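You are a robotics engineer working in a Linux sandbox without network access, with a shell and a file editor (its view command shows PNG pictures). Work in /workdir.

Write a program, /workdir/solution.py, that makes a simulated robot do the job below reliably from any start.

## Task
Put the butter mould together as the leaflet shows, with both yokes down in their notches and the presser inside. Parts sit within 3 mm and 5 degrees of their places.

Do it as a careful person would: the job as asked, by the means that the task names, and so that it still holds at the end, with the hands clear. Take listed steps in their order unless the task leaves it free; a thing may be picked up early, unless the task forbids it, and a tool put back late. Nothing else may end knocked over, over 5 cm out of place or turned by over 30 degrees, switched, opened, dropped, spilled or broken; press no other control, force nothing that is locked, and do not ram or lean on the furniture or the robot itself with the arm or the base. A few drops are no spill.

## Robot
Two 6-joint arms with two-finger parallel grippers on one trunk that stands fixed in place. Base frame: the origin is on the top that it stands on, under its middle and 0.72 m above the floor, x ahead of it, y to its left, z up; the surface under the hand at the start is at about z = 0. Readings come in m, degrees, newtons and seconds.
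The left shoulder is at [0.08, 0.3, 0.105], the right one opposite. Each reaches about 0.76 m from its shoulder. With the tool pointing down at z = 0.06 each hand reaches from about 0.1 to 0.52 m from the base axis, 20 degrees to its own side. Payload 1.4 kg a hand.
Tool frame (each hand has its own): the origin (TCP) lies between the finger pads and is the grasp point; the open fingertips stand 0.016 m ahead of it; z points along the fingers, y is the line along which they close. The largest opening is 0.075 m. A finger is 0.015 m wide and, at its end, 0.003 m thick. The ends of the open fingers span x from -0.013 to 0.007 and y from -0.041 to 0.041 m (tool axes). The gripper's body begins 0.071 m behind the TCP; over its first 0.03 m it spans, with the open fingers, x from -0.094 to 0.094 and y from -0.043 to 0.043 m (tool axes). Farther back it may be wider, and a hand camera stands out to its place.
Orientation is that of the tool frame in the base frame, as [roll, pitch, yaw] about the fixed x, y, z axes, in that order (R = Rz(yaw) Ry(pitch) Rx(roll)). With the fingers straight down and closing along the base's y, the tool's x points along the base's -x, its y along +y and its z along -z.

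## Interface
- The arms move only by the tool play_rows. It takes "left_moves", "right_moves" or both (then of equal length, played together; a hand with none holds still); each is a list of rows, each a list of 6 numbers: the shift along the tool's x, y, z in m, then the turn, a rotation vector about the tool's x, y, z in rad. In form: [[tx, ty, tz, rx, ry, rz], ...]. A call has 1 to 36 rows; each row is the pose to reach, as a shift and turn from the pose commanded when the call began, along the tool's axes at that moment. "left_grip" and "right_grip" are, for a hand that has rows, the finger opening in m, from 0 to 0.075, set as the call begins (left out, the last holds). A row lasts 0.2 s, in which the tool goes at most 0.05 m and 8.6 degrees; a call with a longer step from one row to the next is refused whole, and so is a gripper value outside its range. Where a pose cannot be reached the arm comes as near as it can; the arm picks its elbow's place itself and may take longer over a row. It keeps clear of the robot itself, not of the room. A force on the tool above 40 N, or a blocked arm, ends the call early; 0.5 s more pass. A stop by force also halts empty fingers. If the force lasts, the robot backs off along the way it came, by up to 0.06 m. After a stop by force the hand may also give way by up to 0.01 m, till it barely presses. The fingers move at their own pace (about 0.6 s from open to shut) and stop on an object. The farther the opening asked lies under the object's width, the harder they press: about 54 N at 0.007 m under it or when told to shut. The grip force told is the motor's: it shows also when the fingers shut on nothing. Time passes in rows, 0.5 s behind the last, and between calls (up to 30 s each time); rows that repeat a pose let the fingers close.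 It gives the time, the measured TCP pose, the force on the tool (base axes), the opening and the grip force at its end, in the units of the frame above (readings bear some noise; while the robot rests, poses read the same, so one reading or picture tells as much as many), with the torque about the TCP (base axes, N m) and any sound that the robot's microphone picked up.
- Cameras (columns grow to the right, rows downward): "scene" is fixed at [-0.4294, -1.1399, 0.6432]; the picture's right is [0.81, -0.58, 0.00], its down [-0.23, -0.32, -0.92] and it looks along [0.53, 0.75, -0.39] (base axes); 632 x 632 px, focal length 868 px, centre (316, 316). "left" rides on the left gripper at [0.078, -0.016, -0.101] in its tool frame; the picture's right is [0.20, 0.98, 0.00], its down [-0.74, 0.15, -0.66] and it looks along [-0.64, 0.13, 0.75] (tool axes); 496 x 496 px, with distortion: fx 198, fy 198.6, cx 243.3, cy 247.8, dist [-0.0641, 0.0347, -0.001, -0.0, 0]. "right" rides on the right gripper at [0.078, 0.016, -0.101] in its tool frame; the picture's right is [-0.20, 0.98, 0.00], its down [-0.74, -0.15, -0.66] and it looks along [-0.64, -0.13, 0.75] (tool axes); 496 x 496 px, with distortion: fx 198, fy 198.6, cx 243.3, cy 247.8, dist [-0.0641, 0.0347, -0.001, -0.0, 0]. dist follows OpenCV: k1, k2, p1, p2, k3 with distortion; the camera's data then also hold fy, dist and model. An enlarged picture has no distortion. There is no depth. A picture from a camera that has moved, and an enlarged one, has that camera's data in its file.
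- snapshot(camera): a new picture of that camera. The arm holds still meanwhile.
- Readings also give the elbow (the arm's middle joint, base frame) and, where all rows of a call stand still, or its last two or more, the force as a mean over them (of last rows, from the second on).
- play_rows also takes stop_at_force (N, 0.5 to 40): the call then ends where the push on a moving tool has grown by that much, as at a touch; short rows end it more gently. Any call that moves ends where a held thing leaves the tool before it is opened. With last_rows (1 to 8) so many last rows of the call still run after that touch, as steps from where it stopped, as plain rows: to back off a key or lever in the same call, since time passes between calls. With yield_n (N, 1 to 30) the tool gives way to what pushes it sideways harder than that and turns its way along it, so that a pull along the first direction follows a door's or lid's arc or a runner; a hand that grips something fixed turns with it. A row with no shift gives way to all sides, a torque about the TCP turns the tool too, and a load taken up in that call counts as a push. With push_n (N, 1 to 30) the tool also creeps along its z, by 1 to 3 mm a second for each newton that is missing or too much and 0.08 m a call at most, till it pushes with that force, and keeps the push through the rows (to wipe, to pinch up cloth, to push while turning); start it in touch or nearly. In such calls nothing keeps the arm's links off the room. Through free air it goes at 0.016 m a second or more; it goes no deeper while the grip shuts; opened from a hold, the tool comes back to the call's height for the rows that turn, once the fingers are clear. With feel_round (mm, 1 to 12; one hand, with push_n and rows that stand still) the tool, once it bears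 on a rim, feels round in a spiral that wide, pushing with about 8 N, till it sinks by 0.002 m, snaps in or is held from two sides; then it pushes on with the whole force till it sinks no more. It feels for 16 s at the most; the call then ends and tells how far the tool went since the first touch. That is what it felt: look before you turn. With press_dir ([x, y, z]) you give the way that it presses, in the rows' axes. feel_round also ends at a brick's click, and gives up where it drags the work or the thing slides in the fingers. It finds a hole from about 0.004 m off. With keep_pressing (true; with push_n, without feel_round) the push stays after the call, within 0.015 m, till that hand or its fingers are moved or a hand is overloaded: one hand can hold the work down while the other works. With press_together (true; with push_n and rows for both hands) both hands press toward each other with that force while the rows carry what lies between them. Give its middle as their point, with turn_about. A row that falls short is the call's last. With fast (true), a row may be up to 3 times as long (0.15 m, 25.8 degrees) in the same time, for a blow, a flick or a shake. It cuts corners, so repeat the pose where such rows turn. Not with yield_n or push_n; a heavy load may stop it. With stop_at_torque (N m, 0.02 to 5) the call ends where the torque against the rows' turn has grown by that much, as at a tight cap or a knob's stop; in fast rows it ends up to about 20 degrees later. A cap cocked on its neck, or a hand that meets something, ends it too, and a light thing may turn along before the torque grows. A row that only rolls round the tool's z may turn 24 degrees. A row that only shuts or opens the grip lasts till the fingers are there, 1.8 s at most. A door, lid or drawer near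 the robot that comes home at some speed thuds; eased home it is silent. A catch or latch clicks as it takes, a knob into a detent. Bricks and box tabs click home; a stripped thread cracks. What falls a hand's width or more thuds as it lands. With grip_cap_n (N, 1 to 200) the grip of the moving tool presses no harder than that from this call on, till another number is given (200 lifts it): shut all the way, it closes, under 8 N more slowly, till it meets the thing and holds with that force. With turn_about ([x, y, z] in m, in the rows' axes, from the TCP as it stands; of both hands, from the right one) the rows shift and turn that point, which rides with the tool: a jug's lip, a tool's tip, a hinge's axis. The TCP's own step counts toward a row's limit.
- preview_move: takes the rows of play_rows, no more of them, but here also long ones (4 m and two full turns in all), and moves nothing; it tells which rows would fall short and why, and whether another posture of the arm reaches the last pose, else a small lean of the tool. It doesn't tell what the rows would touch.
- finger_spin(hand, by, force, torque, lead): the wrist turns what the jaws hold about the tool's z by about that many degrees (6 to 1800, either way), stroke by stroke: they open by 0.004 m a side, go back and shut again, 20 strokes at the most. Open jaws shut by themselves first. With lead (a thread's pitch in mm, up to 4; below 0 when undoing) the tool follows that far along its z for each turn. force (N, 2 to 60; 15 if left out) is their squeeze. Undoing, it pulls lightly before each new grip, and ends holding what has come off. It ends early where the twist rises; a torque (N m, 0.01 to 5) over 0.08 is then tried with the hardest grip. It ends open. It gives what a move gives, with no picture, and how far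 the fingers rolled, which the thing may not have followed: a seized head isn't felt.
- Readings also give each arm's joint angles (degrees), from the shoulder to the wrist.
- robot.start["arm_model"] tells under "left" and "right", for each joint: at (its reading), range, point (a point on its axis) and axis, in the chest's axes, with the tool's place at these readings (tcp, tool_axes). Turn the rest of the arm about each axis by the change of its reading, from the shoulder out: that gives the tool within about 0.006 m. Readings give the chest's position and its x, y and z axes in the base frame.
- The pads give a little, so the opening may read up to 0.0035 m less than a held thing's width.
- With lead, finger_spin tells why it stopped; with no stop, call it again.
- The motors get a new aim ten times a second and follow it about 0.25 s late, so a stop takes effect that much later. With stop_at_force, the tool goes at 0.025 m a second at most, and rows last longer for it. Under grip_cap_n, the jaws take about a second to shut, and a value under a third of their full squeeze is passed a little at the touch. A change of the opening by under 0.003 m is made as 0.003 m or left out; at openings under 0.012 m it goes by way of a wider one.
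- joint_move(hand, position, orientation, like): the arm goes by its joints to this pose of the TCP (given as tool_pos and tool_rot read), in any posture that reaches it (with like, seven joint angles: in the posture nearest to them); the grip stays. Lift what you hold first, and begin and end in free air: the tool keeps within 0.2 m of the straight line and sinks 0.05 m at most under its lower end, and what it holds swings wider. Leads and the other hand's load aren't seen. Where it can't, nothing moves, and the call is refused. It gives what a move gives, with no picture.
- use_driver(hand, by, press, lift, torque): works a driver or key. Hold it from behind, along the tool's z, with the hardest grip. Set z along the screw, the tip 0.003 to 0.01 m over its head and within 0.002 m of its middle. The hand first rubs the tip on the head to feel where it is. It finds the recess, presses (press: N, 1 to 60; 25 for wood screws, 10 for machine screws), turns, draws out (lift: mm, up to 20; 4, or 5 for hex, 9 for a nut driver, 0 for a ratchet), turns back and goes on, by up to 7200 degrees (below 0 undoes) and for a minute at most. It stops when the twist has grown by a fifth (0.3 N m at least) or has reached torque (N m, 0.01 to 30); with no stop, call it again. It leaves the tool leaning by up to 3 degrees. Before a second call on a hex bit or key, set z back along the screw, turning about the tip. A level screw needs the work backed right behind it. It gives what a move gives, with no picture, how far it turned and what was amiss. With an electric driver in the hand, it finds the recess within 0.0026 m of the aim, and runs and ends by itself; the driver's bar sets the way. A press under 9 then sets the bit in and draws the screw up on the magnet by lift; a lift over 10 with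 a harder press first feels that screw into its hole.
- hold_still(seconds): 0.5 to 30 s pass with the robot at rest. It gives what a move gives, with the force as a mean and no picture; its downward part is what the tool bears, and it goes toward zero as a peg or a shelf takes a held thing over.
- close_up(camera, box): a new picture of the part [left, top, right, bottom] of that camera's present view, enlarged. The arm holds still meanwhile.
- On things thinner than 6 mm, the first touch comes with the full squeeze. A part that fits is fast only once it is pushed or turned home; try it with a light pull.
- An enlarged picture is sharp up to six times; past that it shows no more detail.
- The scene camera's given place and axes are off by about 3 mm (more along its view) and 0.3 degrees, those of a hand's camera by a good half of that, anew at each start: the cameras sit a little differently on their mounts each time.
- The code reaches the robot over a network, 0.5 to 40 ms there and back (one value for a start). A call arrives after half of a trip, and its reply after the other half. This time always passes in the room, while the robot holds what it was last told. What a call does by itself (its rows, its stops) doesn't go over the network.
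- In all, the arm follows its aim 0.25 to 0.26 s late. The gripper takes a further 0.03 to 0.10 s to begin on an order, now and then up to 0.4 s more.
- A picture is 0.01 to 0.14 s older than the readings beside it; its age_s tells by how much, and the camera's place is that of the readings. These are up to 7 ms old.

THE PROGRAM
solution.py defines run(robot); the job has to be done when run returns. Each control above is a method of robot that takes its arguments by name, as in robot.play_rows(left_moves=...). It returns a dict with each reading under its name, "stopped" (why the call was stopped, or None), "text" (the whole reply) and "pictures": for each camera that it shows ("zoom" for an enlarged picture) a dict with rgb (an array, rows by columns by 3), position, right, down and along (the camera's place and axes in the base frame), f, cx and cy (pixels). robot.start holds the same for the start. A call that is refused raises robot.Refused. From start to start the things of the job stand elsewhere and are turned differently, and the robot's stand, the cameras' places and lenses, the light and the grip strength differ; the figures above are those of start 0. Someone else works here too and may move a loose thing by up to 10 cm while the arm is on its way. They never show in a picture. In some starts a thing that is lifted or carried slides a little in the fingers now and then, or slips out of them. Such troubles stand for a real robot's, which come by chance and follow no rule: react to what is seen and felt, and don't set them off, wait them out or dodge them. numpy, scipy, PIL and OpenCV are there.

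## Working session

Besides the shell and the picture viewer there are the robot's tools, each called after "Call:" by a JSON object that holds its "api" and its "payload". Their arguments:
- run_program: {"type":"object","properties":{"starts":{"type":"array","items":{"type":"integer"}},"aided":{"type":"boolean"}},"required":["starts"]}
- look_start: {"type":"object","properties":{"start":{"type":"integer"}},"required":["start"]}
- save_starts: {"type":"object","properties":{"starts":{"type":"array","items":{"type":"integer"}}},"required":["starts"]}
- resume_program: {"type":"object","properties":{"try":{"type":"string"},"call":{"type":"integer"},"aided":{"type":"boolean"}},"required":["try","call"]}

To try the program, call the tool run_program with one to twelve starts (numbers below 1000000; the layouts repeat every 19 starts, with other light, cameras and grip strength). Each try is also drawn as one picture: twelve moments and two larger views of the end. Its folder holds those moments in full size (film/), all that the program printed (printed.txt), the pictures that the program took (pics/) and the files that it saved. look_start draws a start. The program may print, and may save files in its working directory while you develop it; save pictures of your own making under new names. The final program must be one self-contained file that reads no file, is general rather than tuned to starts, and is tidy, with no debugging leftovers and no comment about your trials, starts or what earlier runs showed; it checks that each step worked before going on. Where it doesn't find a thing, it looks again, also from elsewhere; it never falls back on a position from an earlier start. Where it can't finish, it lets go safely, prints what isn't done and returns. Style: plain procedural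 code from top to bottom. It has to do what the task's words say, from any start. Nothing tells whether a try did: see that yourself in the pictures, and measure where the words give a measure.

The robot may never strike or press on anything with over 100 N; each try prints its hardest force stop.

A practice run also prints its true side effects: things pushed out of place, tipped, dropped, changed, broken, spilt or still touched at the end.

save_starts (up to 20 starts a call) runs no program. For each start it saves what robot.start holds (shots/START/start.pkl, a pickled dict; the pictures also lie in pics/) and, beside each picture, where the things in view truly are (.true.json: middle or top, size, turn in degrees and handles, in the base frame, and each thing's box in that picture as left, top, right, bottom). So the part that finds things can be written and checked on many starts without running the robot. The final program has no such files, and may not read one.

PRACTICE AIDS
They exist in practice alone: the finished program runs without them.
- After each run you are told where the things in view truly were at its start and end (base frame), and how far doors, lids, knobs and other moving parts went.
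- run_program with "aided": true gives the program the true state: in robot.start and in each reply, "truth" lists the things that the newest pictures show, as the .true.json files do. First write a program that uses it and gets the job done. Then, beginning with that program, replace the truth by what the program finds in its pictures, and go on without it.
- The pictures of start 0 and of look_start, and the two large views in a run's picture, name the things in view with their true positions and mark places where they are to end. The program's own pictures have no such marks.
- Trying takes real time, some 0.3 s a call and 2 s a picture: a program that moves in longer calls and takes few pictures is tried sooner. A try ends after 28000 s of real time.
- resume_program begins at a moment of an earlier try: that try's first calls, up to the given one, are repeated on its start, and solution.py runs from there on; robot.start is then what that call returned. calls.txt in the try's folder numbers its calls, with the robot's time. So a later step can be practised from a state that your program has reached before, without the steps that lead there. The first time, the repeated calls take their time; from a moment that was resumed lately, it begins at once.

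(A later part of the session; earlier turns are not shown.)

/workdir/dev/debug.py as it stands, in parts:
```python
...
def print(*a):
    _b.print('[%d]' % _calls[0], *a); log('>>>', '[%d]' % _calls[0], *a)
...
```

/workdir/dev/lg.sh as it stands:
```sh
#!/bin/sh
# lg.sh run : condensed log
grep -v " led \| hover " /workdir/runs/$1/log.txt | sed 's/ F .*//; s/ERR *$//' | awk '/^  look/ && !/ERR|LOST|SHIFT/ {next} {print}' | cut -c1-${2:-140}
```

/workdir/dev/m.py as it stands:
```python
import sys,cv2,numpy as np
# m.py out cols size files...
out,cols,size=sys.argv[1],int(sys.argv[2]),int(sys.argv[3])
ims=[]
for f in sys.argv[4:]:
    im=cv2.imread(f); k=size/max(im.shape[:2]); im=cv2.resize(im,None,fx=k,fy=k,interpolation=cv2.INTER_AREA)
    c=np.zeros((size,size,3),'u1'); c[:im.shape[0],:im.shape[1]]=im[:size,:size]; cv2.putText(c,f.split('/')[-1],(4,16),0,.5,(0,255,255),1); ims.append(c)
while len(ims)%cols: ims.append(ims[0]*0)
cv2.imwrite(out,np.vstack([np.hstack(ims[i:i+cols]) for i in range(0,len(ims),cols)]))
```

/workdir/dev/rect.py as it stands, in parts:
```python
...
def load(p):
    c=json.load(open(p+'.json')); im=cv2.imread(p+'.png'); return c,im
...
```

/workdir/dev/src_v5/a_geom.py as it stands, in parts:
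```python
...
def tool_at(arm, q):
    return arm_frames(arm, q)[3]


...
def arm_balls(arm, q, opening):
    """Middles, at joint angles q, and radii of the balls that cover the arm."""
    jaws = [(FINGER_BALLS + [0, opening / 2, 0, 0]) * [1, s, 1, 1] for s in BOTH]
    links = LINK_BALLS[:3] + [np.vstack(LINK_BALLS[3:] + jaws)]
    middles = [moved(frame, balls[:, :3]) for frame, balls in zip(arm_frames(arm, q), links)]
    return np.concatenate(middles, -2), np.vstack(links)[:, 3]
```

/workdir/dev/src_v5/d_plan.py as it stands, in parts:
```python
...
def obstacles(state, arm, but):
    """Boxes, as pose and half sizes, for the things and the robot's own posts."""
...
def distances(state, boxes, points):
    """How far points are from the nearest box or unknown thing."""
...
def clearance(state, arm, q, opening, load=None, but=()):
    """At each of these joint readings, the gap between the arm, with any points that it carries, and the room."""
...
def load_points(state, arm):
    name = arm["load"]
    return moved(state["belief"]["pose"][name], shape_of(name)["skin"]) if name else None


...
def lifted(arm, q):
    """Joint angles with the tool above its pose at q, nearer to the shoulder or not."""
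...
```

Call:
{"api": "run_program", "payload": {"starts": [33,34,35,36,37,38,39,40,41,42,43,44], "aided": true}}

```text
start 33: the program ran to its end; ended at 450 s after 261 calls; force stops 0; side effects: none; picture: runs/026_start33/film.png
truly, at the start (base frame, m): carved mould base middle [0.27, -0.248, 0.011], turned -62.0 degrees; mould side middle [0.295, 0.018, 0.046], turned 0.0 degrees; mould end middle [0.275, -0.434, 0.046], turned -90.0 degrees; mould yoke middle [0.464, -0.013, 0.019], turned 41.0 degrees; mould side middle [0.295, -0.038, 0.046], turned 0.0 degrees; mould end middle [0.275, -0.486, 0.046], turned -90.0 degrees; mould yoke middle [0.24, 0.162, 0.019], turned -2.0 degrees; butter presser middle [0.286, -0.626, 0.05], turned 40.0 degrees; leaflet middle [0.576, -0.383, 0.133], turned -90.0 degrees; cream crock middle [0.635, 0.25, 0.075], turned -90.0 degrees
truly, at the end (base frame, m): carved mould base middle [0.27, -0.249, 0.011], turned -63.0 degrees; mould side middle [0.237, -0.265, 0.05], turned 117.0 degrees; mould end middle [0.296, -0.303, 0.05], turned -63.0 degrees; mould yoke middle [0.234, -0.179, 0.076], turned -63.0 degrees; mould side middle [0.302, -0.232, 0.05], turned -63.0 degrees; mould end middle [0.242, -0.195, 0.05], turned -63.0 degrees; mould yoke middle [0.305, -0.318, 0.076], turned -63.0 degrees; butter presser middle [0.268, -0.249, 0.072], turned 117.0 degrees
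[261] The mould is put together.

start 34: the program ran to its end; ended at 449 s after 260 calls; force stops 0; side effects: none; picture: runs/026_start34/film.png
truly, at the start (base frame, m): carved mould base middle [0.28, -0.092, 0.011], turned 18.0 degrees; mould side middle [0.295, 0.118, 0.046], turned 0.0 degrees; mould end middle [0.275, -0.334, 0.046], turned -90.0 degrees; mould yoke middle [0.358, 0.193, 0.019], turned -100.0 degrees; mould side middle [0.295, 0.062, 0.046], turned 0.0 degrees; mould end middle [0.275, -0.386, 0.046], turned -90.0 degrees; mould yoke middle [0.164, 0.209, 0.019], turned 3.0 degrees; butter presser middle [0.192, -0.525, 0.05], turned -127.0 degrees; leaflet middle [0.589, -0.188, 0.133], turned -97.0 degrees; cream crock middle [0.635, 0.35, 0.075], turned -90.0 degrees; butter crock middle [0.645, -0.61, 0.045], turned -90.0 degrees
truly, at the end (base frame, m): carved mould base middle [0.281, -0.092, 0.011], turned 18.0 degrees; mould side middle [0.292, -0.127, 0.05], turned -162.0 degrees; mould end middle [0.338, -0.074, 0.05], turned 18.0 degrees; mould yoke middle [0.207, -0.116, 0.076], turned -162.0 degrees; mould side middle [0.27, -0.058, 0.05], turned 18.0 degrees; mould end middle [0.224, -0.11, 0.05], turned 18.0 degrees; mould yoke middle [0.355, -0.068, 0.076], turned 18.0 degrees; butter presser middle [0.28, -0.092, 0.072], turned 17.0 degrees
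[172]   !! play_rows None ["left hand out of reach, approached as far as the arm can: row 7 (row 7: the arm would meet the robot's body; short by 0.009 m and 0.0 degrees)"]
[175]   !! play_rows None ["left hand out of reach, approached as far as the arm can: row 2 (row 2: the arm would meet the robot's body; short by 0.004 m and 0.0 degrees)"]
[177]   !! play_rows None ["left hand out of reach, approached as far as the arm can: row 2 (row 2: the arm would meet the robot's body; short by 0.003 m and 0.0 degrees)"]
[179]   !! play_rows None ["left hand out of reach, approached as far as the arm can: row 2 (row 2: the arm would meet the robot's body; short by 0.004 m and 0.0 degrees)"]
[181]   !! play_rows None ["left hand out of reach, approached as far as the arm can: row 2 (row 2: the arm would meet the robot's body; short by 0.005 m and 0.0 degrees)"]
[260] The mould is put together.

start 35: the program ran to its end; ended at 503 s after 281 calls; force stops 0; side effects: none; picture: runs/026_start35/film.png
truly, at the start (base frame, m): carved mould base middle [0.254, -0.126, 0.011], turned 70.0 degrees; mould side middle [0.345, 0.168, 0.046], turned 0.0 degrees; mould end middle [0.325, -0.284, 0.046], turned -90.0 degrees; mould yoke middle [0.287, 0.232, 0.019], turned 41.0 degrees; mould side middle [0.345, 0.112, 0.046], turned 0.0 degrees; mould end middle [0.325, -0.336, 0.046], turned -90.0 degrees; mould yoke middle [0.438, 0.356, 0.019], turned -101.0 degrees; butter presser middle [0.184, -0.429, 0.05], turned -102.0 degrees; leaflet middle [0.559, -0.221, 0.133], turned -72.0 degrees; cream crock middle [0.685, 0.4, 0.075], turned -90.0 degrees; butter crock middle [0.695, -0.56, 0.045], turned -90.0 degrees
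truly, at the end (base frame, m): carved mould base middle [0.251, -0.126, 0.011], turned 69.0 degrees; mould side middle [0.217, -0.114, 0.05], turned 69.0 degrees; mould end middle [0.272, -0.07, 0.05], turned -111.0 degrees; mould yoke middle [0.224, -0.199, 0.076], turned -111.0 degrees; mould side middle [0.285, -0.139, 0.05], turned -111.0 degrees; mould end middle [0.229, -0.182, 0.05], turned -110.0 degrees; mould yoke middle [0.278, -0.054, 0.076], turned -111.0 degrees; butter presser middle [0.25, -0.127, 0.072], turned -110.0 degrees
[281] The mould is put together.

start 36: the program ran to its end; ended at 528 s after 290 calls; force stops 0; side effects: none; picture: runs/026_start36/film.png
truly, at the start (base frame, m): carved mould base middle [0.388, -0.18, 0.011], turned -90.0 degrees; mould side middle [0.345, 0.068, 0.046], turned 0.0 degrees; mould end middle [0.325, -0.384, 0.046], turned -90.0 degrees; mould yoke middle [0.141, 0.16, 0.019], turned 30.0 degrees; mould side middle [0.345, 0.012, 0.046], turned 0.0 degrees; mould end middle [0.325, -0.436, 0.046], turned -90.0 degrees; mould yoke middle [0.393, 0.306, 0.019], turned -176.0 degrees; butter presser middle [0.296, -0.609, 0.05], turned -2.0 degrees; leaflet middle [0.623, -0.203, 0.133], turned -86.0 degrees; cream crock middle [0.685, 0.3, 0.075], turned -90.0 degrees
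truly, at the end (base frame, m): carved mould base middle [0.385, -0.18, 0.011], turned -91.0 degrees; mould side middle [0.421, -0.181, 0.05], turned -91.0 degrees; mould end middle [0.386, -0.12, 0.05], turned -91.0 degrees; mould yoke middle [0.386, -0.102, 0.076], turned -91.0 degrees; mould side middle [0.349, -0.179, 0.05], turned 89.0 degrees; mould end middle [0.384, -0.24, 0.05], turned -91.0 degrees; mould yoke middle [0.384, -0.258, 0.076], turned -91.0 degrees; butter presser middle [0.384, -0.18, 0.072], turned 89.0 degrees
[290] The mould is put together.

start 37: the program ran to its end; ended at 447 s after 243 calls; force stops 0; side effects: none; picture: runs/026_start37/film.png
truly, at the start (base frame, m): carved mould base middle [0.24, -0.111, 0.011], turned 148.0 degrees; mould side middle [0.345, 0.168, 0.046], turned 0.0 degrees; mould end middle [0.325, -0.284, 0.046], turned -90.0 degrees; mould yoke middle [0.438, -0.097, 0.019], turned -175.0 degrees; mould side middle [0.345, 0.112, 0.046], turned 0.0 degrees; mould end middle [0.325, -0.336, 0.046], turned -90.0 degrees; mould yoke middle [0.277, 0.319, 0.019], turned -28.0 degrees; butter presser middle [0.197, -0.433, 0.05], turned 39.0 degrees; leaflet middle [0.625, -0.122, 0.133], turned -75.0 degrees; cream crock middle [0.685, 0.4, 0.075], turned -90.0 degrees; butter crock middle [0.695, -0.56, 0.045], turned -90.0 degrees
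truly, at the end (base frame, m): carved mould base middle [0.239, -0.108, 0.011], turned 148.0 degrees; mould side middle [0.258, -0.077, 0.05], turned -32.0 degrees; mould end middle [0.187, -0.077, 0.05], turned -32.0 degrees; mould yoke middle [0.173, -0.067, 0.076], turned 148.0 degrees; mould side middle [0.219, -0.139, 0.05], turned 148.0 degrees; mould end middle [0.289, -0.141, 0.05], turned -32.0 degrees; mould yoke middle [0.304, -0.15, 0.076], turned 148.0 degrees; butter presser middle [0.24, -0.108, 0.072], turned 148.0 degrees
[243] The mould is put together.

start 38: the program ran to its end; ended at 611 s after 328 calls; force stops 0; side effects: none; picture: runs/026_start38/film.png
truly, at the start (base frame, m): carved mould base middle [0.352, -0.102, 0.011], turned 51.0 degrees; mould side middle [0.295, 0.118, 0.046], turned 0.0 degrees; mould end middle [0.275, -0.334, 0.046], turned -90.0 degrees; mould yoke middle [0.455, 0.16, 0.019], turned -36.0 degrees; mould side middle [0.295, 0.062, 0.046], turned 0.0 degrees; mould end middle [0.275, -0.386, 0.046], turned -90.0 degrees; mould yoke middle [0.257, 0.264, 0.019], turned 98.0 degrees; butter presser middle [0.248, -0.505, 0.05], turned 112.0 degrees; leaflet middle [0.608, -0.203, 0.133], turned -96.0 degrees; cream crock middle [0.635, 0.35, 0.075], turned -90.0 degrees; butter crock middle [0.645, -0.61, 0.045], turned -90.0 degrees
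truly, at the end (base frame, m): carved mould base middle [0.35, -0.102, 0.011], turned 51.0 degrees; mould side middle [0.378, -0.124, 0.05], turned -129.0 degrees; mould end middle [0.312, -0.148, 0.05], turned -129.0 degrees; mould yoke middle [0.399, -0.041, 0.076], turned -129.0 degrees; mould side middle [0.322, -0.079, 0.05], turned 51.0 degrees; mould end middle [0.388, -0.055, 0.05], turned -129.0 degrees; mould yoke middle [0.301, -0.162, 0.076], turned -129.0 degrees; butter presser middle [0.349, -0.102, 0.072], turned -129.0 degrees
[271] Setback: presser is not seen where it should be
[276] Setback: presser is not seen where it should be
[281] Setback: presser is not seen where it should be
[284] Setback: presser is not seen where it should be
[328] The mould is put together.

start 39: the program ran to its end; ended at 515 s after 284 calls; force stops 0; side effects: none; picture: runs/026_start39/film.png
truly, at the start (base frame, m): carved mould base middle [0.379, 0.052, 0.011], turned -180.0 degrees; mould side middle [0.345, 0.268, 0.046], turned 0.0 degrees; mould end middle [0.325, -0.184, 0.046], turned -90.0 degrees; mould yoke middle [0.325, 0.373, 0.019], turned -76.0 degrees; mould side middle [0.345, 0.212, 0.046], turned 0.0 degrees; mould end middle [0.325, -0.236, 0.046], turned -90.0 degrees; mould yoke middle [0.148, 0.054, 0.019], turned 87.0 degrees; butter presser middle [0.412, -0.105, 0.05], turned 25.0 degrees; butter crock middle [0.695, -0.46, 0.045], turned -90.0 degrees; leaflet middle [0.669, 0.058, 0.133], turned -88.0 degrees; cream crock middle [0.685, 0.5, 0.075], turned -90.0 degrees
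truly, at the end (base frame, m): carved mould base middle [0.379, 0.052, 0.011], turned 179.0 degrees; mould side middle [0.379, 0.088, 0.05], turned -1.0 degrees; mould end middle [0.439, 0.051, 0.05], turned -1.0 degrees; mould yoke middle [0.3, 0.053, 0.076], turned 179.0 degrees; mould side middle [0.378, 0.016, 0.05], turned 179.0 degrees; mould end middle [0.318, 0.052, 0.05], turned -1.0 degrees; mould yoke middle [0.456, 0.051, 0.076], turned 179.0 degrees; butter presser middle [0.378, 0.051, 0.072], turned -1.0 degrees
[284] The mould is put together.

start 40: the program ran to its end; ended at 462 s after 235 calls; force stops 0; side effects: none; picture: runs/026_start40/film.png
truly, at the start (base frame, m): carved mould base middle [0.299, -0.201, 0.011], turned -135.0 degrees; mould side middle [0.345, 0.118, 0.046], turned 0.0 degrees; mould end middle [0.325, -0.334, 0.046], turned -90.0 degrees; mould yoke middle [0.168, 0.181, 0.019], turned 124.0 degrees; mould side middle [0.345, 0.062, 0.046], turned 0.0 degrees; mould end middle [0.325, -0.386, 0.046], turned -90.0 degrees; mould yoke middle [0.349, -0.02, 0.019], turned -122.0 degrees; butter presser middle [0.303, -0.484, 0.05], turned -167.0 degrees; leaflet middle [0.58, -0.271, 0.133], turned -84.0 degrees; cream crock middle [0.685, 0.35, 0.075], turned -90.0 degrees; butter crock middle [0.695, -0.61, 0.045], turned -90.0 degrees
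truly, at the end (base frame, m): carved mould base middle [0.301, -0.196, 0.011], turned -136.0 degrees; mould side middle [0.326, -0.222, 0.05], turned -136.0 degrees; mould end middle [0.258, -0.238, 0.05], turned -136.0 degrees; mould yoke middle [0.175, 0.147, 0.019], turned 125.0 degrees; mould side middle [0.276, -0.171, 0.05], turned 44.0 degrees; mould end middle [0.344, -0.154, 0.05], turned -136.0 degrees; mould yoke middle [0.245, -0.25, 0.076], turned -135.0 degrees; butter presser middle [0.303, -0.484, 0.05], turned -167.0 degrees
[187] Setback: yoke 2 is not seen where it should be
[206] Setback: yoke 1 lies in another way
[221] Setback: the left arm has no clear way
[221] Setback: the left arm has no clear way
[221] Setback: the left arm has no clear way
[221] Setback: the left arm has no clear way
[221] Setback: the left arm has no clear way
[221] Setback: the left arm has no clear way
[221] Setback: the left arm has no clear way
[235] Setback: the left arm has no clear way
[235] Not done: yoke 1, presser

start 41: the program ran to its end; ended at 526 s after 285 calls; force stops 0; side effects: none; picture: runs/026_start41/film.png
truly, at the start (base frame, m): carved mould base middle [0.278, -0.187, 0.011], turned -140.0 degrees; mould side middle [0.345, 0.018, 0.046], turned 0.0 degrees; mould end middle [0.325, -0.434, 0.046], turned -90.0 degrees; mould yoke middle [0.314, 0.086, 0.019], turned -107.0 degrees; mould side middle [0.345, -0.038, 0.046], turned 0.0 degrees; mould end middle [0.325, -0.486, 0.046], turned -90.0 degrees; mould yoke middle [0.486, 0.122, 0.019], turned -144.0 degrees; butter presser middle [0.53, -0.467, 0.05], turned 65.0 degrees; cream crock middle [0.685, 0.25, 0.075], turned -90.0 degrees
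truly, at the end (base frame, m): carved mould base middle [0.279, -0.187, 0.011], turned -141.0 degrees; mould side middle [0.301, -0.215, 0.05], turned -141.0 degrees; mould end middle [0.325, -0.148, 0.05], turned -141.0 degrees; mould yoke middle [0.338, -0.138, 0.076], turned -141.0 degrees; mould side middle [0.255, -0.158, 0.05], turned 39.0 degrees; mould end middle [0.231, -0.224, 0.05], turned -141.0 degrees; mould yoke middle [0.217, -0.235, 0.076], turned 39.0 degrees; butter presser middle [0.277, -0.186, 0.072], turned 39.0 degrees
[285] The mould is put together.

start 42: the program ran to its end; ended at 580 s after 303 calls; force stops 0; side effects: none; picture: runs/026_start42/film.png
truly, at the start (base frame, m): carved mould base middle [0.34, -0.151, 0.011], turned -122.0 degrees; mould side middle [0.295, 0.068, 0.046], turned 0.0 degrees; mould end middle [0.275, -0.384, 0.046], turned -90.0 degrees; mould yoke middle [0.274, 0.156, 0.019], turned 98.0 degrees; mould side middle [0.295, 0.012, 0.046], turned 0.0 degrees; mould end middle [0.275, -0.436, 0.046], turned -90.0 degrees; mould yoke middle [0.265, 0.275, 0.019], turned 53.0 degrees; butter presser middle [0.431, -0.403, 0.05], turned 112.0 degrees; leaflet middle [0.62, -0.19, 0.133], turned -94.0 degrees; cream crock middle [0.635, 0.3, 0.075], turned -90.0 degrees; butter crock middle [0.645, -0.66, 0.045], turned -90.0 degrees
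truly, at the end (base frame, m): carved mould base middle [0.34, -0.148, 0.011], turned -123.0 degrees; mould side middle [0.37, -0.168, 0.05], turned -123.0 degrees; mould end middle [0.307, -0.199, 0.05], turned -123.0 degrees; mould yoke middle [0.298, -0.215, 0.076], turned 58.0 degrees; mould side middle [0.31, -0.129, 0.05], turned 57.0 degrees; mould end middle [0.372, -0.098, 0.05], turned -123.0 degrees; mould yoke middle [0.382, -0.083, 0.076], turned 57.0 degrees; butter presser middle [0.365, -0.28, 0.027], turned 141.0 degrees
[165] Setback: yoke 2 did not go home
[226]   !! play_rows stopped in row 8 (right hand): the held thing left the tool; the commanded pose is now the measured one []
[227] Setback: presser has left the fingers
[245]   !! play_rows stopped in row 10 (right hand): the held thing left the tool; the commanded pose is now the measured one ['heard: thud']
[246] Setback: presser has left the fingers
[290] Setback: presser is not found
[294] Setback: no grasp found for presser
[296] Setback: no grasp found for presser
[298] Setback: no grasp found for presser
[300] Setback: no grasp found for presser
[302] Setback: no grasp found for presser
[303] Not done: presser

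start 43: the program ran to its end; ended at 536 s after 303 calls; force stops 0; side effects: none; picture: runs/026_start43/film.png
truly, at the start (base frame, m): carved mould base middle [0.236, 0.029, 0.011], turned 15.0 degrees; mould side middle [0.345, 0.268, 0.046], turned 0.0 degrees; mould end middle [0.325, -0.184, 0.046], turned -90.0 degrees; mould yoke middle [0.213, 0.345, 0.019], turned 89.0 degrees; mould side middle [0.345, 0.212, 0.046], turned 0.0 degrees; mould end middle [0.325, -0.236, 0.046], turned -90.0 degrees; mould yoke middle [0.444, -0.033, 0.019], turned -179.0 degrees; butter presser middle [0.237, -0.408, 0.05], turned 47.0 degrees; leaflet middle [0.615, 0.016, 0.133], turned -97.0 degrees; butter crock middle [0.695, -0.46, 0.045], turned -90.0 degrees; cream crock middle [0.685, 0.5, 0.075], turned -90.0 degrees
truly, at the end (base frame, m): carved mould base middle [0.234, 0.032, 0.011], turned 15.0 degrees; mould side middle [0.243, -0.003, 0.05], turned -165.0 degrees; mould end middle [0.292, 0.047, 0.05], turned 15.0 degrees; mould yoke middle [0.309, 0.052, 0.076], turned 15.0 degrees; mould side middle [0.224, 0.067, 0.05], turned 15.0 degrees; mould end middle [0.176, 0.017, 0.05], turned 15.0 degrees; mould yoke middle [0.158, 0.012, 0.076], turned -165.0 degrees; butter presser middle [0.233, 0.033, 0.072], turned -165.0 degrees
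[56]   !! play_rows stopped in row 8 (left hand): the held thing left the tool; the commanded pose is now the measured one []
[57] Setback: side 1 has left the fingers
[303] The mould is put together.

start 44: the program ran to its end; ended at 522 s after 288 calls; force stops 0; side effects: none; picture: runs/026_start44/film.png
truly, at the start (base frame, m): carved mould base middle [0.396, -0.184, 0.011], turned -129.0 degrees; mould side middle [0.345, 0.068, 0.046], turned 0.0 degrees; mould end middle [0.325, -0.384, 0.046], turned -90.0 degrees; mould yoke middle [0.47, 0.238, 0.019], turned 111.0 degrees; mould side middle [0.345, 0.012, 0.046], turned 0.0 degrees; mould end middle [0.325, -0.436, 0.046], turned -90.0 degrees; mould yoke middle [0.346, 0.124, 0.019], turned 95.0 degrees; butter presser middle [0.349, -0.586, 0.05], turned 72.0 degrees; leaflet middle [0.648, -0.266, 0.133], turned -85.0 degrees; cream crock middle [0.685, 0.3, 0.075], turned -90.0 degrees
truly, at the end (base frame, m): carved mould base middle [0.391, -0.183, 0.011], turned -129.0 degrees; mould side middle [0.419, -0.206, 0.05], turned -129.0 degrees; mould end middle [0.353, -0.23, 0.05], turned -129.0 degrees; mould yoke middle [0.44, -0.122, 0.076], turned 51.0 degrees; mould side middle [0.363, -0.16, 0.05], turned 51.0 degrees; mould end middle [0.429, -0.136, 0.05], turned -129.0 degrees; mould yoke middle [0.343, -0.244, 0.076], turned 51.0 degrees; butter presser middle [0.39, -0.183, 0.072], turned 51.0 degrees
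[288] The mould is put together.
```

```bash
cd /workdir; dev/lg.sh 026_start40 170 | tail -50; echo ------; dev/lg.sh 026_start42 170 | tail -90
```

```text
   sought presser near [ 294.2 -485.6   50.2] 2.3s
  look 64 c198 scene base:213/0.65 yoke2:56/0.86 endrack:35/0.06 end1:34/0.32 presser:79/0.37 LOST ['presser'] 
      end [ 0.4 -0.4  0.4] [-0.6  0.3  0.1]
  base moved [-0.3 -0.6] 0.0 q [ 35. -26. 130.  71.   8. -99.]
   sought presser near [ 294.2 -485.6   50.2] 1.5s
  look 65 c202 right base:226/0.78 end1:38/0.53 LOST ['presser'] 
   sought presser near [ 294.2 -485.6   50.2] 2.2s
  look 66 c203 scene base:205/0.60 yoke2:112/0.56 endrack:56/0.34 presser:79/0.35 LOST ['presser'] 
TAKE yoke 1 left call 203 [ 0.   0.  43.7] [ 0.5  0.  -0.8]
   sought presser near [ 294.2 -485.6   50.2] 0.8s
  look 67 c206 left yoke1:137/0.55 LOST ['presser'] 
   FOUND yoke 1 [175.6 188.1  10.1] up [ 0.4 -0.1 10. ] 3.8s
>>> [206] Setback: yoke 1 lies in another way
TAKE yoke 1 left call 208 [ 0.   0.  42.8] [ 0.6  0.  -0.8]
   sought presser near [ 294.2 -485.6   50.2] 1.3s
  look 68 c210 left  LOST ['presser']  ERR yoke1[10  6 -6]
   sought presser near [ 294.2 -485.6   50.2] 1.0s
  look 69 c213 left  LOST ['presser']  ERR yoke1[ 9  5 -4]
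   SHIFTED yoke 1 held [-0.1  3.4  0.2  0.2 -0.1 -0.2]
   sought presser near [ 294.2 -485.6   50.2] 1.0s
  look 70 c219 left yoke1:84/0.96 LOST ['presser']  ERR yoke1[10  0 -4]
 fit yoke 1 call 221 left (-1, 1) hold [ 1.3 -2.8 43. ]
      end [298.   38.9  48.2] [ -7.3   3.8 -78.5]
  base moved [-0.  0.] -0.0 q [ -66.  -20.  118.   86.  -37. -101.]
>>> [221] Setback: the left arm has no clear way
 fit yoke 1 call 221 left (-1, 1) hold [ 1.3 -2.8 43. ]
      end [298.   38.9  48.2] [ -7.3   3.8 -78.5]
  base moved [-0.  0.] -0.0 q [ -66.  -20.  118.   86.  -37. -101.]
>>> [221] Setback: the left arm has no clear way
 fit yoke 1 call 221 left (-1, 1) hold [ 1.3 -2.8 43. ]
      end [298.   38.9  48.2] [ -7.3   3.8 -78.5]
  base moved [-0.  0.] -0.0 q [ -66.  -20.  118.   86.  -37. -101.]
>>> [221] Setback: the left arm has no clear way
 fit yoke 1 call 221 left (-1, 1) hold [ 1.3 -2.8 43. ]
      end [298.   38.9  48.2] [ -7.3   3.8 -78.5]
  base moved [-0.  0.] -0.0 q [ -66.  -20.  118.   86.  -37. -101.]
>>> [221] Setback: the left arm has no clear way
STAND yoke 1 call 221
>>> [221] Setback: the left arm has no clear way
STAND yoke 1 call 221
>>> [221] Setback: the left arm has no clear way
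STAND yoke 1 call 221
>>> [221] Setback: the left arm has no clear way
STAND yoke 1 call 221
   sought presser near [ 294.2 -485.6   50.2] 0.9s
  look 71 c232 left  LOST ['presser'] 
   sought presser near [ 294.2 -485.6   50.2] 1.5s
  look 72 c233 scene base:57/0.98 LOST ['presser'] 
>>> [235] Setback: the left arm has no clear way
>>> [235] Not done: yoke 1, presser
------
 fit yoke 2 call 153 right (-1, 1) hold [-2.6  0.6 45.1]
  look 56 c155 right base:71/0.41 end2:35/0.23 siderack:46/0.49 yoke2:58/0.67   ERR yoke2[ 2 -1 -3] yoke2-tilt10/12
  look 60 c165 scene base:122/0.98 yoke2:22/0.95   ERR yoke2-tilt0/3
      end [-2.4 -0.1 -0.2] [0.3 3.2 0.5]
  base moved [-0.3 -0.2] 0.3 q [ 46.  18.  93.  65.  12. -98.]
>>> [165] Setback: yoke 2 did not go home
 fit yoke 2 call 167 right (1, 1) hold [-2.2  0.6 41.6]
  look 61 c169 right base:140/0.66 yoke2:60/0.65   ERR yoke2[ 2 -1  3] yoke2-tilt7/10
  look 62 c170 scene base:143/0.91 yoke2:27/0.70   ERR yoke2[ 1 -1  2] yoke2-tilt7/10
  look 63 c178 right base:177/0.70 end1:20/0.20 yoke2:59/0.69   ERR side1-tilt2/1 end1-tilt2/0 side2-tilt2/1
  look 64 c179 scene base:145/0.92 end2:59/0.51 yoke2:34/0.65   ERR side1-tilt2/1 end1-tilt2/0 yoke2[ 1 -1  2] side2-tilt2/2
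      end [-4.1  0.5  2. ] [-0.1  1.6  0.2]
  base moved [ 0.3 -0.3] -0.0 q [  35.  -15.  126.   63.    9. -109.]
TAKE yoke 1 left call 184 [ 0.   0.  43.7] [ 0.5  0.  -0.8]
  settle [1.1 0.2 2.5] [ 0.8 -0.8 -0. ]
  look 69 c199 left base:226/0.72 yoke1:68/0.87   ERR yoke1[ 1  3 -1]
 fit yoke 1 call 201 left (-1, 1) hold [-1.4 -0.9 41.3]
  look 70 c203 left base:59/0.90 yoke1:68/0.71   ERR yoke1[ 2  1 -1]
  look 71 c204 scene base:117/0.83 siderack:25/0.52   ERR yoke1[ 1  2 -2]
  look 72 c206 left base:39/0.95 yoke1:68/0.66   ERR yoke1[ 2  1 -1]
  look 73 c210 left base:108/0.96 yoke1:55/0.85   ERR yoke1[ 3  0 -1]
  look 74 c211 scene base:113/0.88   ERR yoke1[ 3  0 -1]
      end [-2.6  0.5 -1.3] [-0.3  0.4  0.1]
  base moved [0.1 0.2] 0.2 q [-50.  31.  73.  45.  -7. -18.]
TAKE presser right call 216 [ 0.  0. 86.] [-0.   0.3 -1. ]
>>> [226]   !! play_rows stopped in row 8 (right hand): the held thing left the tool; the commanded pose is now the measured one []
>>> [227] Setback: presser has left the fingers
   FOUND presser [ 428.  -401.6   50. ] up [-0.  0. 10.] 3.2s
TAKE presser right call 231 [ 0.  0. 86.] [ 0.  -0.3 -1. ]
   SHIFTED presser held [ -0.1   0.2 -18.8   1.1   0.3   0.2]
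  look 83 c242 right base:179/0.52 presser:116/0.97   ERR presser[-1  2  2]
 fit presser call 244 right (-1, 1) hold [ -1.8   2.4 105.7]
>>> [245]   !! play_rows stopped in row 10 (right hand): the held thing left the tool; the commanded pose is now the measured one ['heard: thud']
  base moved [-0.  0.] -0.0 q [ 8.  7. 67. 85.  1.  6.]
>>> [246] Setback: presser has left the fingers
   sought presser near [ 363.8 -280.7   26.6] 2.0s
  look 84 c248 right base:201/0.79 end1:30/0.30 LOST ['presser'] 
   sought presser near [ 363.8 -280.7   26.6] 2.5s
  look 85 c250 scene base:150/0.73 LOST ['presser'] 
   sought presser near [ 361.2 -286.2   43.3] 1.6s
  look 86 c252 right base:200/0.74 LOST ['presser'] 
   sought presser near [ 363.  -283.1   29.4] 1.9s
  look 87 c254 right base:207/0.66 LOST ['presser'] 
   sought presser near [ 363.  -283.1   29.4] 0.8s
  look 88 c257 left base:184/0.81 LOST ['presser'] 
   sought presser near [ 363.  -283.1   29.4] 1.2s
  look 89 c259 left base:122/0.92 LOST ['presser'] 
   sought presser near [ 363.  -283.1   29.4] 0.8s
  look 90 c261 left  LOST ['presser'] 
   sought presser near [ 363.  -283.1   29.4] 1.2s
  look 91 c264 right base:271/0.56 LOST ['presser'] 
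   sought presser near [ 363.  -283.1   29.4] 1.2s
  look 92 c266 right base:285/0.84 LOST ['presser'] 
   sought presser near [ 363.5 -280.8   29.2] 1.6s
  look 93 c268 right base:64/0.92 LOST ['presser'] 
   sought presser near [ 363.5 -280.8   29.2] 1.4s
  look 94 c270 right base:119/0.50 LOST ['presser'] 
   sought presser near [ 363.5 -280.8   29.2] 0.8s
  look 95 c273 left base:158/0.80 LOST ['presser'] 
   sought presser near [ 363.5 -280.8   29.2] 2.2s
  look 96 c275 left base:231/0.80 LOST ['presser'] 
   sought presser near [ 363.5 -280.8   29.2] 0.8s
  look 97 c277 left  LOST ['presser'] 
   sought presser near [ 363.5 -280.8   29.2] 0.8s
  look 98 c279 left  LOST ['presser'] 
   sought presser near [ 363.5 -280.8   29.2] 1.3s
  look 99 c282 right base:248/0.70 LOST ['presser'] 
   sought presser near [ 363.5 -280.8   29.2] 1.2s
  look 100 c284 right base:266/0.56 LOST ['presser'] 
   sought presser near [ 359.8 -280.1   29.2] 1.6s
  look 101 c286 right base:194/0.82 end1:47/0.40 LOST ['presser'] 
   sought presser near [ 359.8 -280.1   29.2] 1.2s
  look 102 c288 right  LOST ['presser'] 
   sought presser near [ 361.3 -283.1   27. ] 1.4s
  look 103 c290 right base:119/0.58 LOST ['presser'] 
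>>> [290] Setback: presser is not found
   FOUND presser [ 372.7 -273.3   14.7] up [-0.9  8.9 -4.5] 1.7s
  look 104 c292 right base:166/0.80 end1:29/0.31   ERR presser[ 10  10 -12] presser-tilt109/117
   SHIFTED presser  [-2.8  5.9  2.1 -0.1  1.2 -3.7]
  look 105 c294 right base:246/0.70 end1:28/0.25   ERR presser[ 6  8 -8] presser-tilt109/117
>>> [294] Setback: no grasp found for presser
  look 106 c296 right base:173/0.98 end1:49/0.59   ERR presser[ 6  8 -8] presser-tilt109/117
>>> [296] Setback: no grasp found for presser
  look 107 c298 right base:173/0.99 end1:48/0.58   ERR presser[ 6  8 -8] presser-tilt109/116
>>> [298] Setback: no grasp found for presser
  look 108 c300 right base:167/0.79 end1:30/0.30   ERR presser[ 6  8 -8] presser-tilt109/116
>>> [300] Setback: no grasp found for presser
  look 109 c302 right base:170/0.63 end1:47/0.53   ERR presser[ 6  7 -8] presser-tilt109/116
>>> [302] Setback: no grasp found for presser
>>> [303] Not done: presser
```

View /workdir/runs/026_start40/film.png

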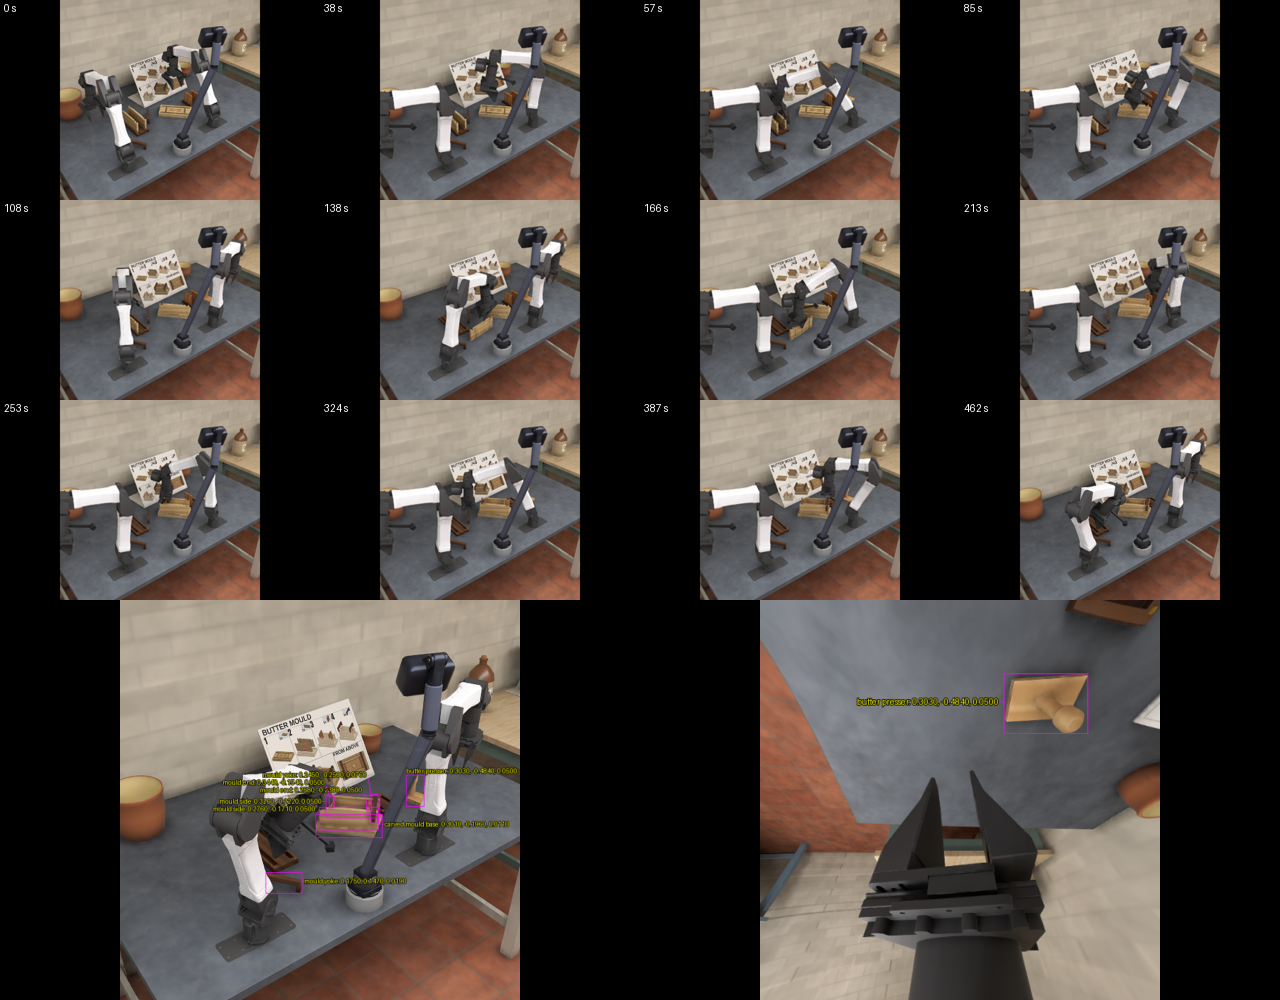

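```bash
cd /workdir; cat dev/lib.py; cat > dev/t_r.py <<'E'
import sys; sys.path.insert(0,'/workdir/dev')
from lib import *
import pickle
np.set_printoptions(precision=1, suppress=True, linewidth=200)
s=pickle.load(open('/workdir/runs/026_start40/st221.pkl','rb'))
arm=s['arms']['left']; load=load_points(s,arm)
print(np.degrees(arm['q']), tool_at(arm,arm['q'])[:3,3]*1e3)
for v in lifted(arm,arm['q']):
    pts,r=arm_balls(arm,v+s['belief']['offset']['left'],arm['width'])
    boxes=obstacles(s,arm,())
    d=[(distances(s,[b],pts)-r).min() for b in boxes]
    k=int(np.argmin(d)); i=(distances(s,[boxes[k]],pts)-r).argmin()
    print(np.degrees(v), clearance(s,arm,v[None],arm['width'],load)*1e3, 'box',k, 'ball',i,len(r), pts[i]*1e3)
E
python3 dev/t_r.py; python3 dev/m.py dev/a.png 3 520 runs/026_start40/v067.jpg runs/026_start40/v068.jpg runs/026_start40/v069.jpg runs/026_start42/v084.jpg runs/026_start42/v085.jpg runs/026_start42/v104.jpg
```

```text
import glob,pickle,json,sys,os,time
src=''.join(open(f).read() for f in sorted(glob.glob('/workdir/src/*.py')))
exec(compile(src,'src','exec'))
np.set_printoptions(precision=2,suppress=True,linewidth=200)
def overlay(belief,view,rgb,scale=2,names=None):
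    im=cv2.resize(np.ascontiguousarray(rgb[:,:,::-1]),None,fx=scale,fy=scale,interpolation=cv2.INTER_CUBIC)
    m=cv2.resize(view['open'].astype('u1'),None,fx=scale,fy=scale); cv2.drawContours(im,cv2.findContours(m,cv2.RETR_LIST,cv2.CHAIN_APPROX_NONE)[0],-1,(255,80,0),1)
    e=visible_edges(belief,view,names or list(in_camera(belief,view)[0]))
    if len(e['name']):
        px,nr,_=linearise(belief,view,e); off,cl=nearest_ridges(view,e,px,nr,2)
        for u,o,c in zip(px,off,cl): cv2.circle(im,tuple(np.round(((u+.5)*scale-.5)*4).astype(int)),4,(0,255,0) if abs(o)<1 and c>.5 else (0,0,255),-1,cv2.LINE_AA,2)
    return im
def truth_poses(truth):
    B={}; n={}
    for t in truth:
        c=t['centre']; nm=t['name']; a=t['yaw']
        for key,k,z,da in(('base','base',0,0),('side','side',8,0),(' end','end',8,90),('yoke','yoke',0,90),('press','presser',0,0),('leaf','leaflet',0,0)):
            if key in nm: B.setdefault(k,[]).append(at(c[0]*1e3,c[1]*1e3,z)@turn(z=a+da))
    return B
from PIL import Image
def load_look(run,n,offset=0):
    st,cam,call,truth=pickle.load(open('/workdir/runs/%s/u%03d.pkl'%(run,n),'rb'))
    fs=sorted(glob.glob('/workdir/runs/%s/pics/*_zoom.png'%run))
    f=sorted(fs,key=lambda x:int(os.path.basename(x).split('_')[0]))[n-1]
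    pic=json.load(open(f[:-4]+'.json')); pic['rgb']=np.array(Image.open(f).convert('RGB'))
    st.setdefault('lost',set())
    return st,cam,pic,truth
[ -66.4  -20.5  118.3   86.5  -37.3 -101.4] [188.7 170.9 146.4]
[ -66.4  -20.5  118.3   86.5  -37.3 -101.4] [4.4] box 0 ball 47 104 [ 71.   92.6 181.4]
[ -66.4  -19.4  110.7   85.   -37.3 -101.4] [-8.2] box 0 ball 47 104 [ 80.4  67.7 217.5]
[ -72.5  -26.   114.7   85.   -36.6 -109. ] [-16.2] box 0 ball 47 104 [ 56.6  73.8 225.2]
[ -66.4  -17.7  102.5   85.   -37.3 -101.4] [-2.3] box 0 ball 47 104 [ 87.7  48.3 255.2]
[ -72.5  -23.9  106.4   85.   -36.6 -109. ] [-28.7] box 0 ball 47 104 [ 61.3  55.7 265.1]
[ -86.6  -30.1  110.2   85.   -33.3 -115. ] [-15.] box 0 ball 47 104 [ -0.1  75.  276.1]
[ -66.4  -14.2   90.2   85.   -37.3 -101.4] [7.1] box 0 ball 47 104 [ 97.1  23.5 309.6]
[ -72.5  -20.2   94.2   85.   -36.6 -109. ] [-22.8] box 0 ball 47 104 [ 67.2  33.  321.9]
[ -86.6  -26.1   98.1   85.   -33.3 -115. ] [-35.] box 0 ball 47 104 [  0.1  55.  334.1]
[ -66.4   -7.6   71.5   85.   -37.3 -101.4] [18.6] box 0 ball 47 104 [108.6  -6.9 386. ]
[ -72.5  -13.6   76.1   85.   -36.6 -109. ] [-15.8] box 0 ball 47 104 [ 74.2   6.3 400.2]
[ -86.6  -19.3   80.5   85.   -33.3 -115. ] [-57.8] box 0 ball 47 104 [  0.3  32.2 413. ]
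```

View /workdir/dev/a.png

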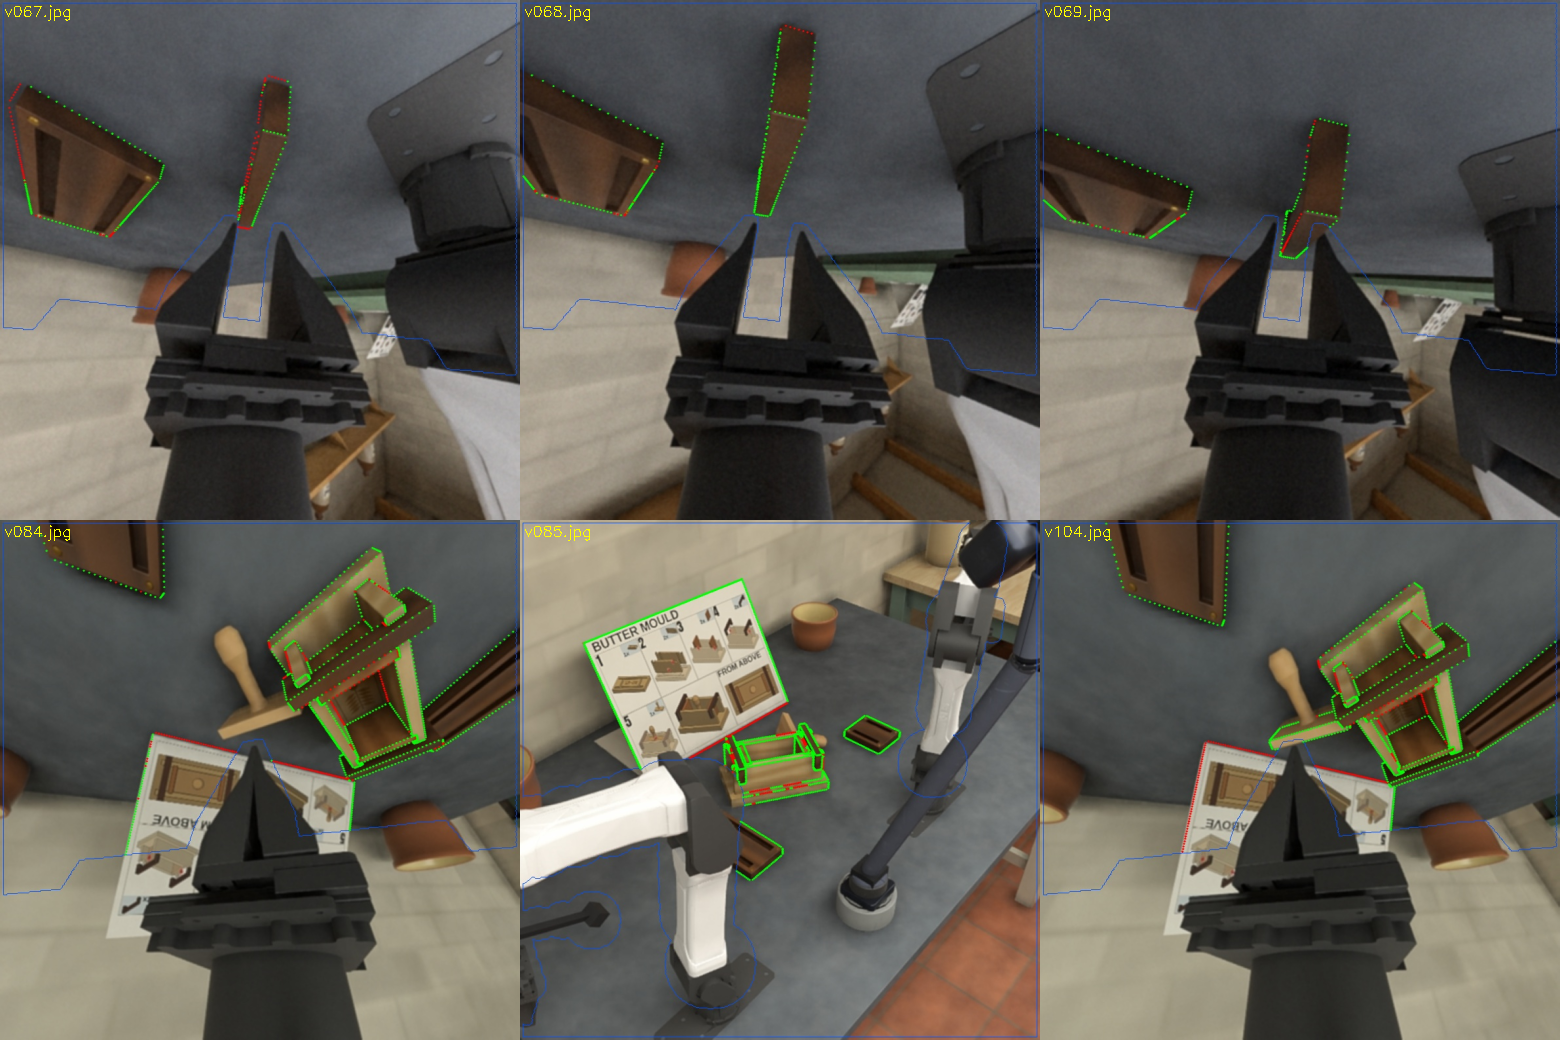

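```bash
cd /workdir; ls shots | head -30; dev/lg.sh 026_start34 170 | sed -n '/c16[0-9]/,/c19[0-9]/p' | head -30; grep -n "TAKE" runs/026_start34/log.txt; dev/lg.sh 026_start38 170 | tail -50
```

```text
0
1
10
11
12
13
14
15
16
17
18
2
3
4
5
6
7
8
9
  look 58 c162 left base:254/0.93 yoke2:65/0.86   ERR yoke2[ 2  1 -2]
      end [ 0.5 -0.4 -1.8] [ 0.2 -0.1  0.2]
  base moved [-0.5  0.3] 0.4 q [-72.  32.  68.  60.   2.  -0.]
TAKE yoke 1 left call 168 [ 0.   0.  44.5] [ 0.3  0.  -1. ]
>>> [172]   !! play_rows None ["left hand out of reach, approached as far as the arm can: row 7 (row 7: the arm would meet the robot's body; short by 0.009 m and 0.0 degr
>>> [175]   !! play_rows None ["left hand out of reach, approached as far as the arm can: row 2 (row 2: the arm would meet the robot's body; short by 0.004 m and 0.0 degr
>>> [177]   !! play_rows None ["left hand out of reach, approached as far as the arm can: row 2 (row 2: the arm would meet the robot's body; short by 0.003 m and 0.0 degr
>>> [179]   !! play_rows None ["left hand out of reach, approached as far as the arm can: row 2 (row 2: the arm would meet the robot's body; short by 0.004 m and 0.0 degr
>>> [181]   !! play_rows None ["left hand out of reach, approached as far as the arm can: row 2 (row 2: the arm would meet the robot's body; short by 0.005 m and 0.0 degr
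  settle [-1.1 -3.  -7.8] [-0.2  0.3 -0.2]
  look 64 c186 left yoke1:79/0.72   ERR yoke1[-1 -3  1] yoke1-tilt4/0
STAND yoke 1 call 188
  look 65 c190 left base:115/0.83 yoke1:76/0.87   ERR yoke1-tilt3/0
12:TAKE side 2 right call 18 [ 0.  0. 52.] [ 0.3  0.  -1. ]
29:TAKE side 1 right call 47 [ 0.  0. 52.] [ 0.1 -0.  -1. ]
46:TAKE end 2 right call 74 [ 0.  0. 54.] [ 0.3  0.  -1. ]
68:TAKE end 1 right call 103 [ 0.  0. 54.] [ 0.3  0.  -1. ]
95:TAKE yoke 2 left call 139 [ 0.   0.  44.5] [ 0.3  0.  -1. ]
111:TAKE yoke 1 left call 168 [ 0.   0.  44.5] [ 0.3  0.  -1. ]
125:TAKE yoke 1 left call 199 [ 0.   0.  44.2] [ 0.4  0.  -0.9]
141:TAKE presser right call 225 [ 0.  0. 86.] [-0.  -0.1 -1. ]
  base moved [0.2 0.2] -0.1 q [-45.  33.  67.  54.   0.  -6.]
TAKE yoke 2 left call 206 [ 0.  0. 44.] [ 0.  0. -1.]
  look 72 c216 left yoke2:67/0.94   ERR yoke2[-3  3  1]
STAND yoke 2 call 218
TAKE yoke 2 right call 230 [ 0.   0.  44.4] [-0.1  0.  -1. ]
  look 78 c240 right base:130/0.82 side2:150/0.54 yoke2:69/0.61   ERR yoke2-tilt4/0
 fit yoke 2 call 242 right (1, 1) hold [-1.4 -0.2 44.4]
   SHIFTED yoke 2 held [-1.7 -0.1 -3.5  0.   0.6  0. ]
  look 81 c250 right base:198/0.86 yoke2:59/1.00   ERR yoke2[-2  0 -3]
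   SHIFTED yoke 2 held [ 1.1 -0.3  2.9 -0.3 -0.2  0.1]
      end [-0.9 -0.8 -0.1] [-0.7 -0.2  0.2]
  base moved [0.7 0.5] -0.0 q [ 25.   2. 107.  67.   7.  65.]
TAKE presser right call 256 [ 0.  0. 86.] [ 0.3 -0.1 -1. ]
  look 87 c266 right presser:122/1.00   ERR presser[4 2 1]
 fit presser call 268 right (-1, 1) hold [ 0.8 -0.  86.1]
  look 88 c270 right base:140/0.61 presser:113/0.24 yoke2:65/0.40   ERR presser[ 1 -3  0]
  look 89 c271 scene base:90/0.86 end1:31/0.10 presser:103/0.32   ERR presser[ 1 -3  0]
      end [-5.6 -1.7 77.2] [-8.2  4.9 -0.4]
  base moved [ 0.1 -0.3] -0.1 q [39.  7. 81. 70.  8.  7.]
>>> [271] Setback: presser is not seen where it should be
 fit presser call 273 right (-1, -1) hold [ 0.8 -0.  86.1]
  look 90 c275 right base:93/0.74 side2:91/0.53 presser:107/0.23 yoke2:76/0.49   ERR presser[ 1 -4 -1]
  look 91 c276 scene base:64/0.81 end1:22/0.32 presser:37/0.19   ERR presser[ 0 -3 -1]
      end [-2.  -1.  77.5] [-7.7  4.  -0.6]
  base moved [ 0.1 -0. ] -0.0 q [ 28.  14.  72.  78. -10.   1.]
>>> [276] Setback: presser is not seen where it should be
 fit presser call 278 right (1, 1) hold [ 0.8 -0.  86.1]
  look 92 c280 right base:158/0.61 side2:97/0.42 end1:50/0.56 presser:118/0.25   ERR presser[ 1 -2 -1]
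  look 93 c281 scene base:56/0.75 end1:31/0.13 end2:17/0.29 presser:104/0.26   ERR presser[ 1 -3 -2]
      end [-1.9  1.1 81. ] [-7.8  4.1  1.1]
  base moved [-0.   0.1] 0.0 q [40. 19. 65. 84. 10.  7.]
>>> [281] Setback: presser is not seen where it should be
 fit presser call 281 right (-1, 1) hold [ 0.8 -0.  86.1]
  look 94 c283 right base:138/0.58 presser:116/0.30 yoke2:63/0.37   ERR presser[ 1 -3  0]
  look 95 c284 scene base:102/0.77 end1:31/0.13 presser:122/0.20   ERR presser[ 1 -3  0]
      end [-4.8 -3.8 77.5] [-8.7  4.3  0.2]
  base moved [-0. -0.] 0.0 q [39.  8. 80. 71.  9.  7.]
>>> [284] Setback: presser is not seen where it should be
STAND presser call 286
   SHIFTED presser held [ 6.2 -2.3 -4.1 -1.1 -3.1 -0.3]
  look 97 c289 scene base:195/0.80 end1:31/0.13 presser:44/0.59   ERR presser[ 2 -4 -4]
   SHIFTED presser  [-6.9  4.4  0.  -0.  -0.   3.9]
TAKE presser right call 296 [ 0.  0. 86.] [ 0.3  0.  -1. ]
 fit presser call 309 right (-1, 1) hold [ 0.7  0.6 84.2]
   SHIFTED presser held [-0.6  0.  -5.   0.   0.8  0. ]
  look 106 c320 right base:31/0.52 end1:46/0.59 presser:40/0.62 yoke2:98/0.51   ERR presser[ 1 -2 -5]
  look 107 c321 scene base:141/0.94   ERR presser[ 0 -1 -5]
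      end [ 1.6 -0.1 -4.3] [-0.2 -0.9 -0.2]
  base moved [-0.  0.] -0.2 q [ 34.  12.  94.  59.  -5. -15.]
>>> [328] The mould is put together.
```

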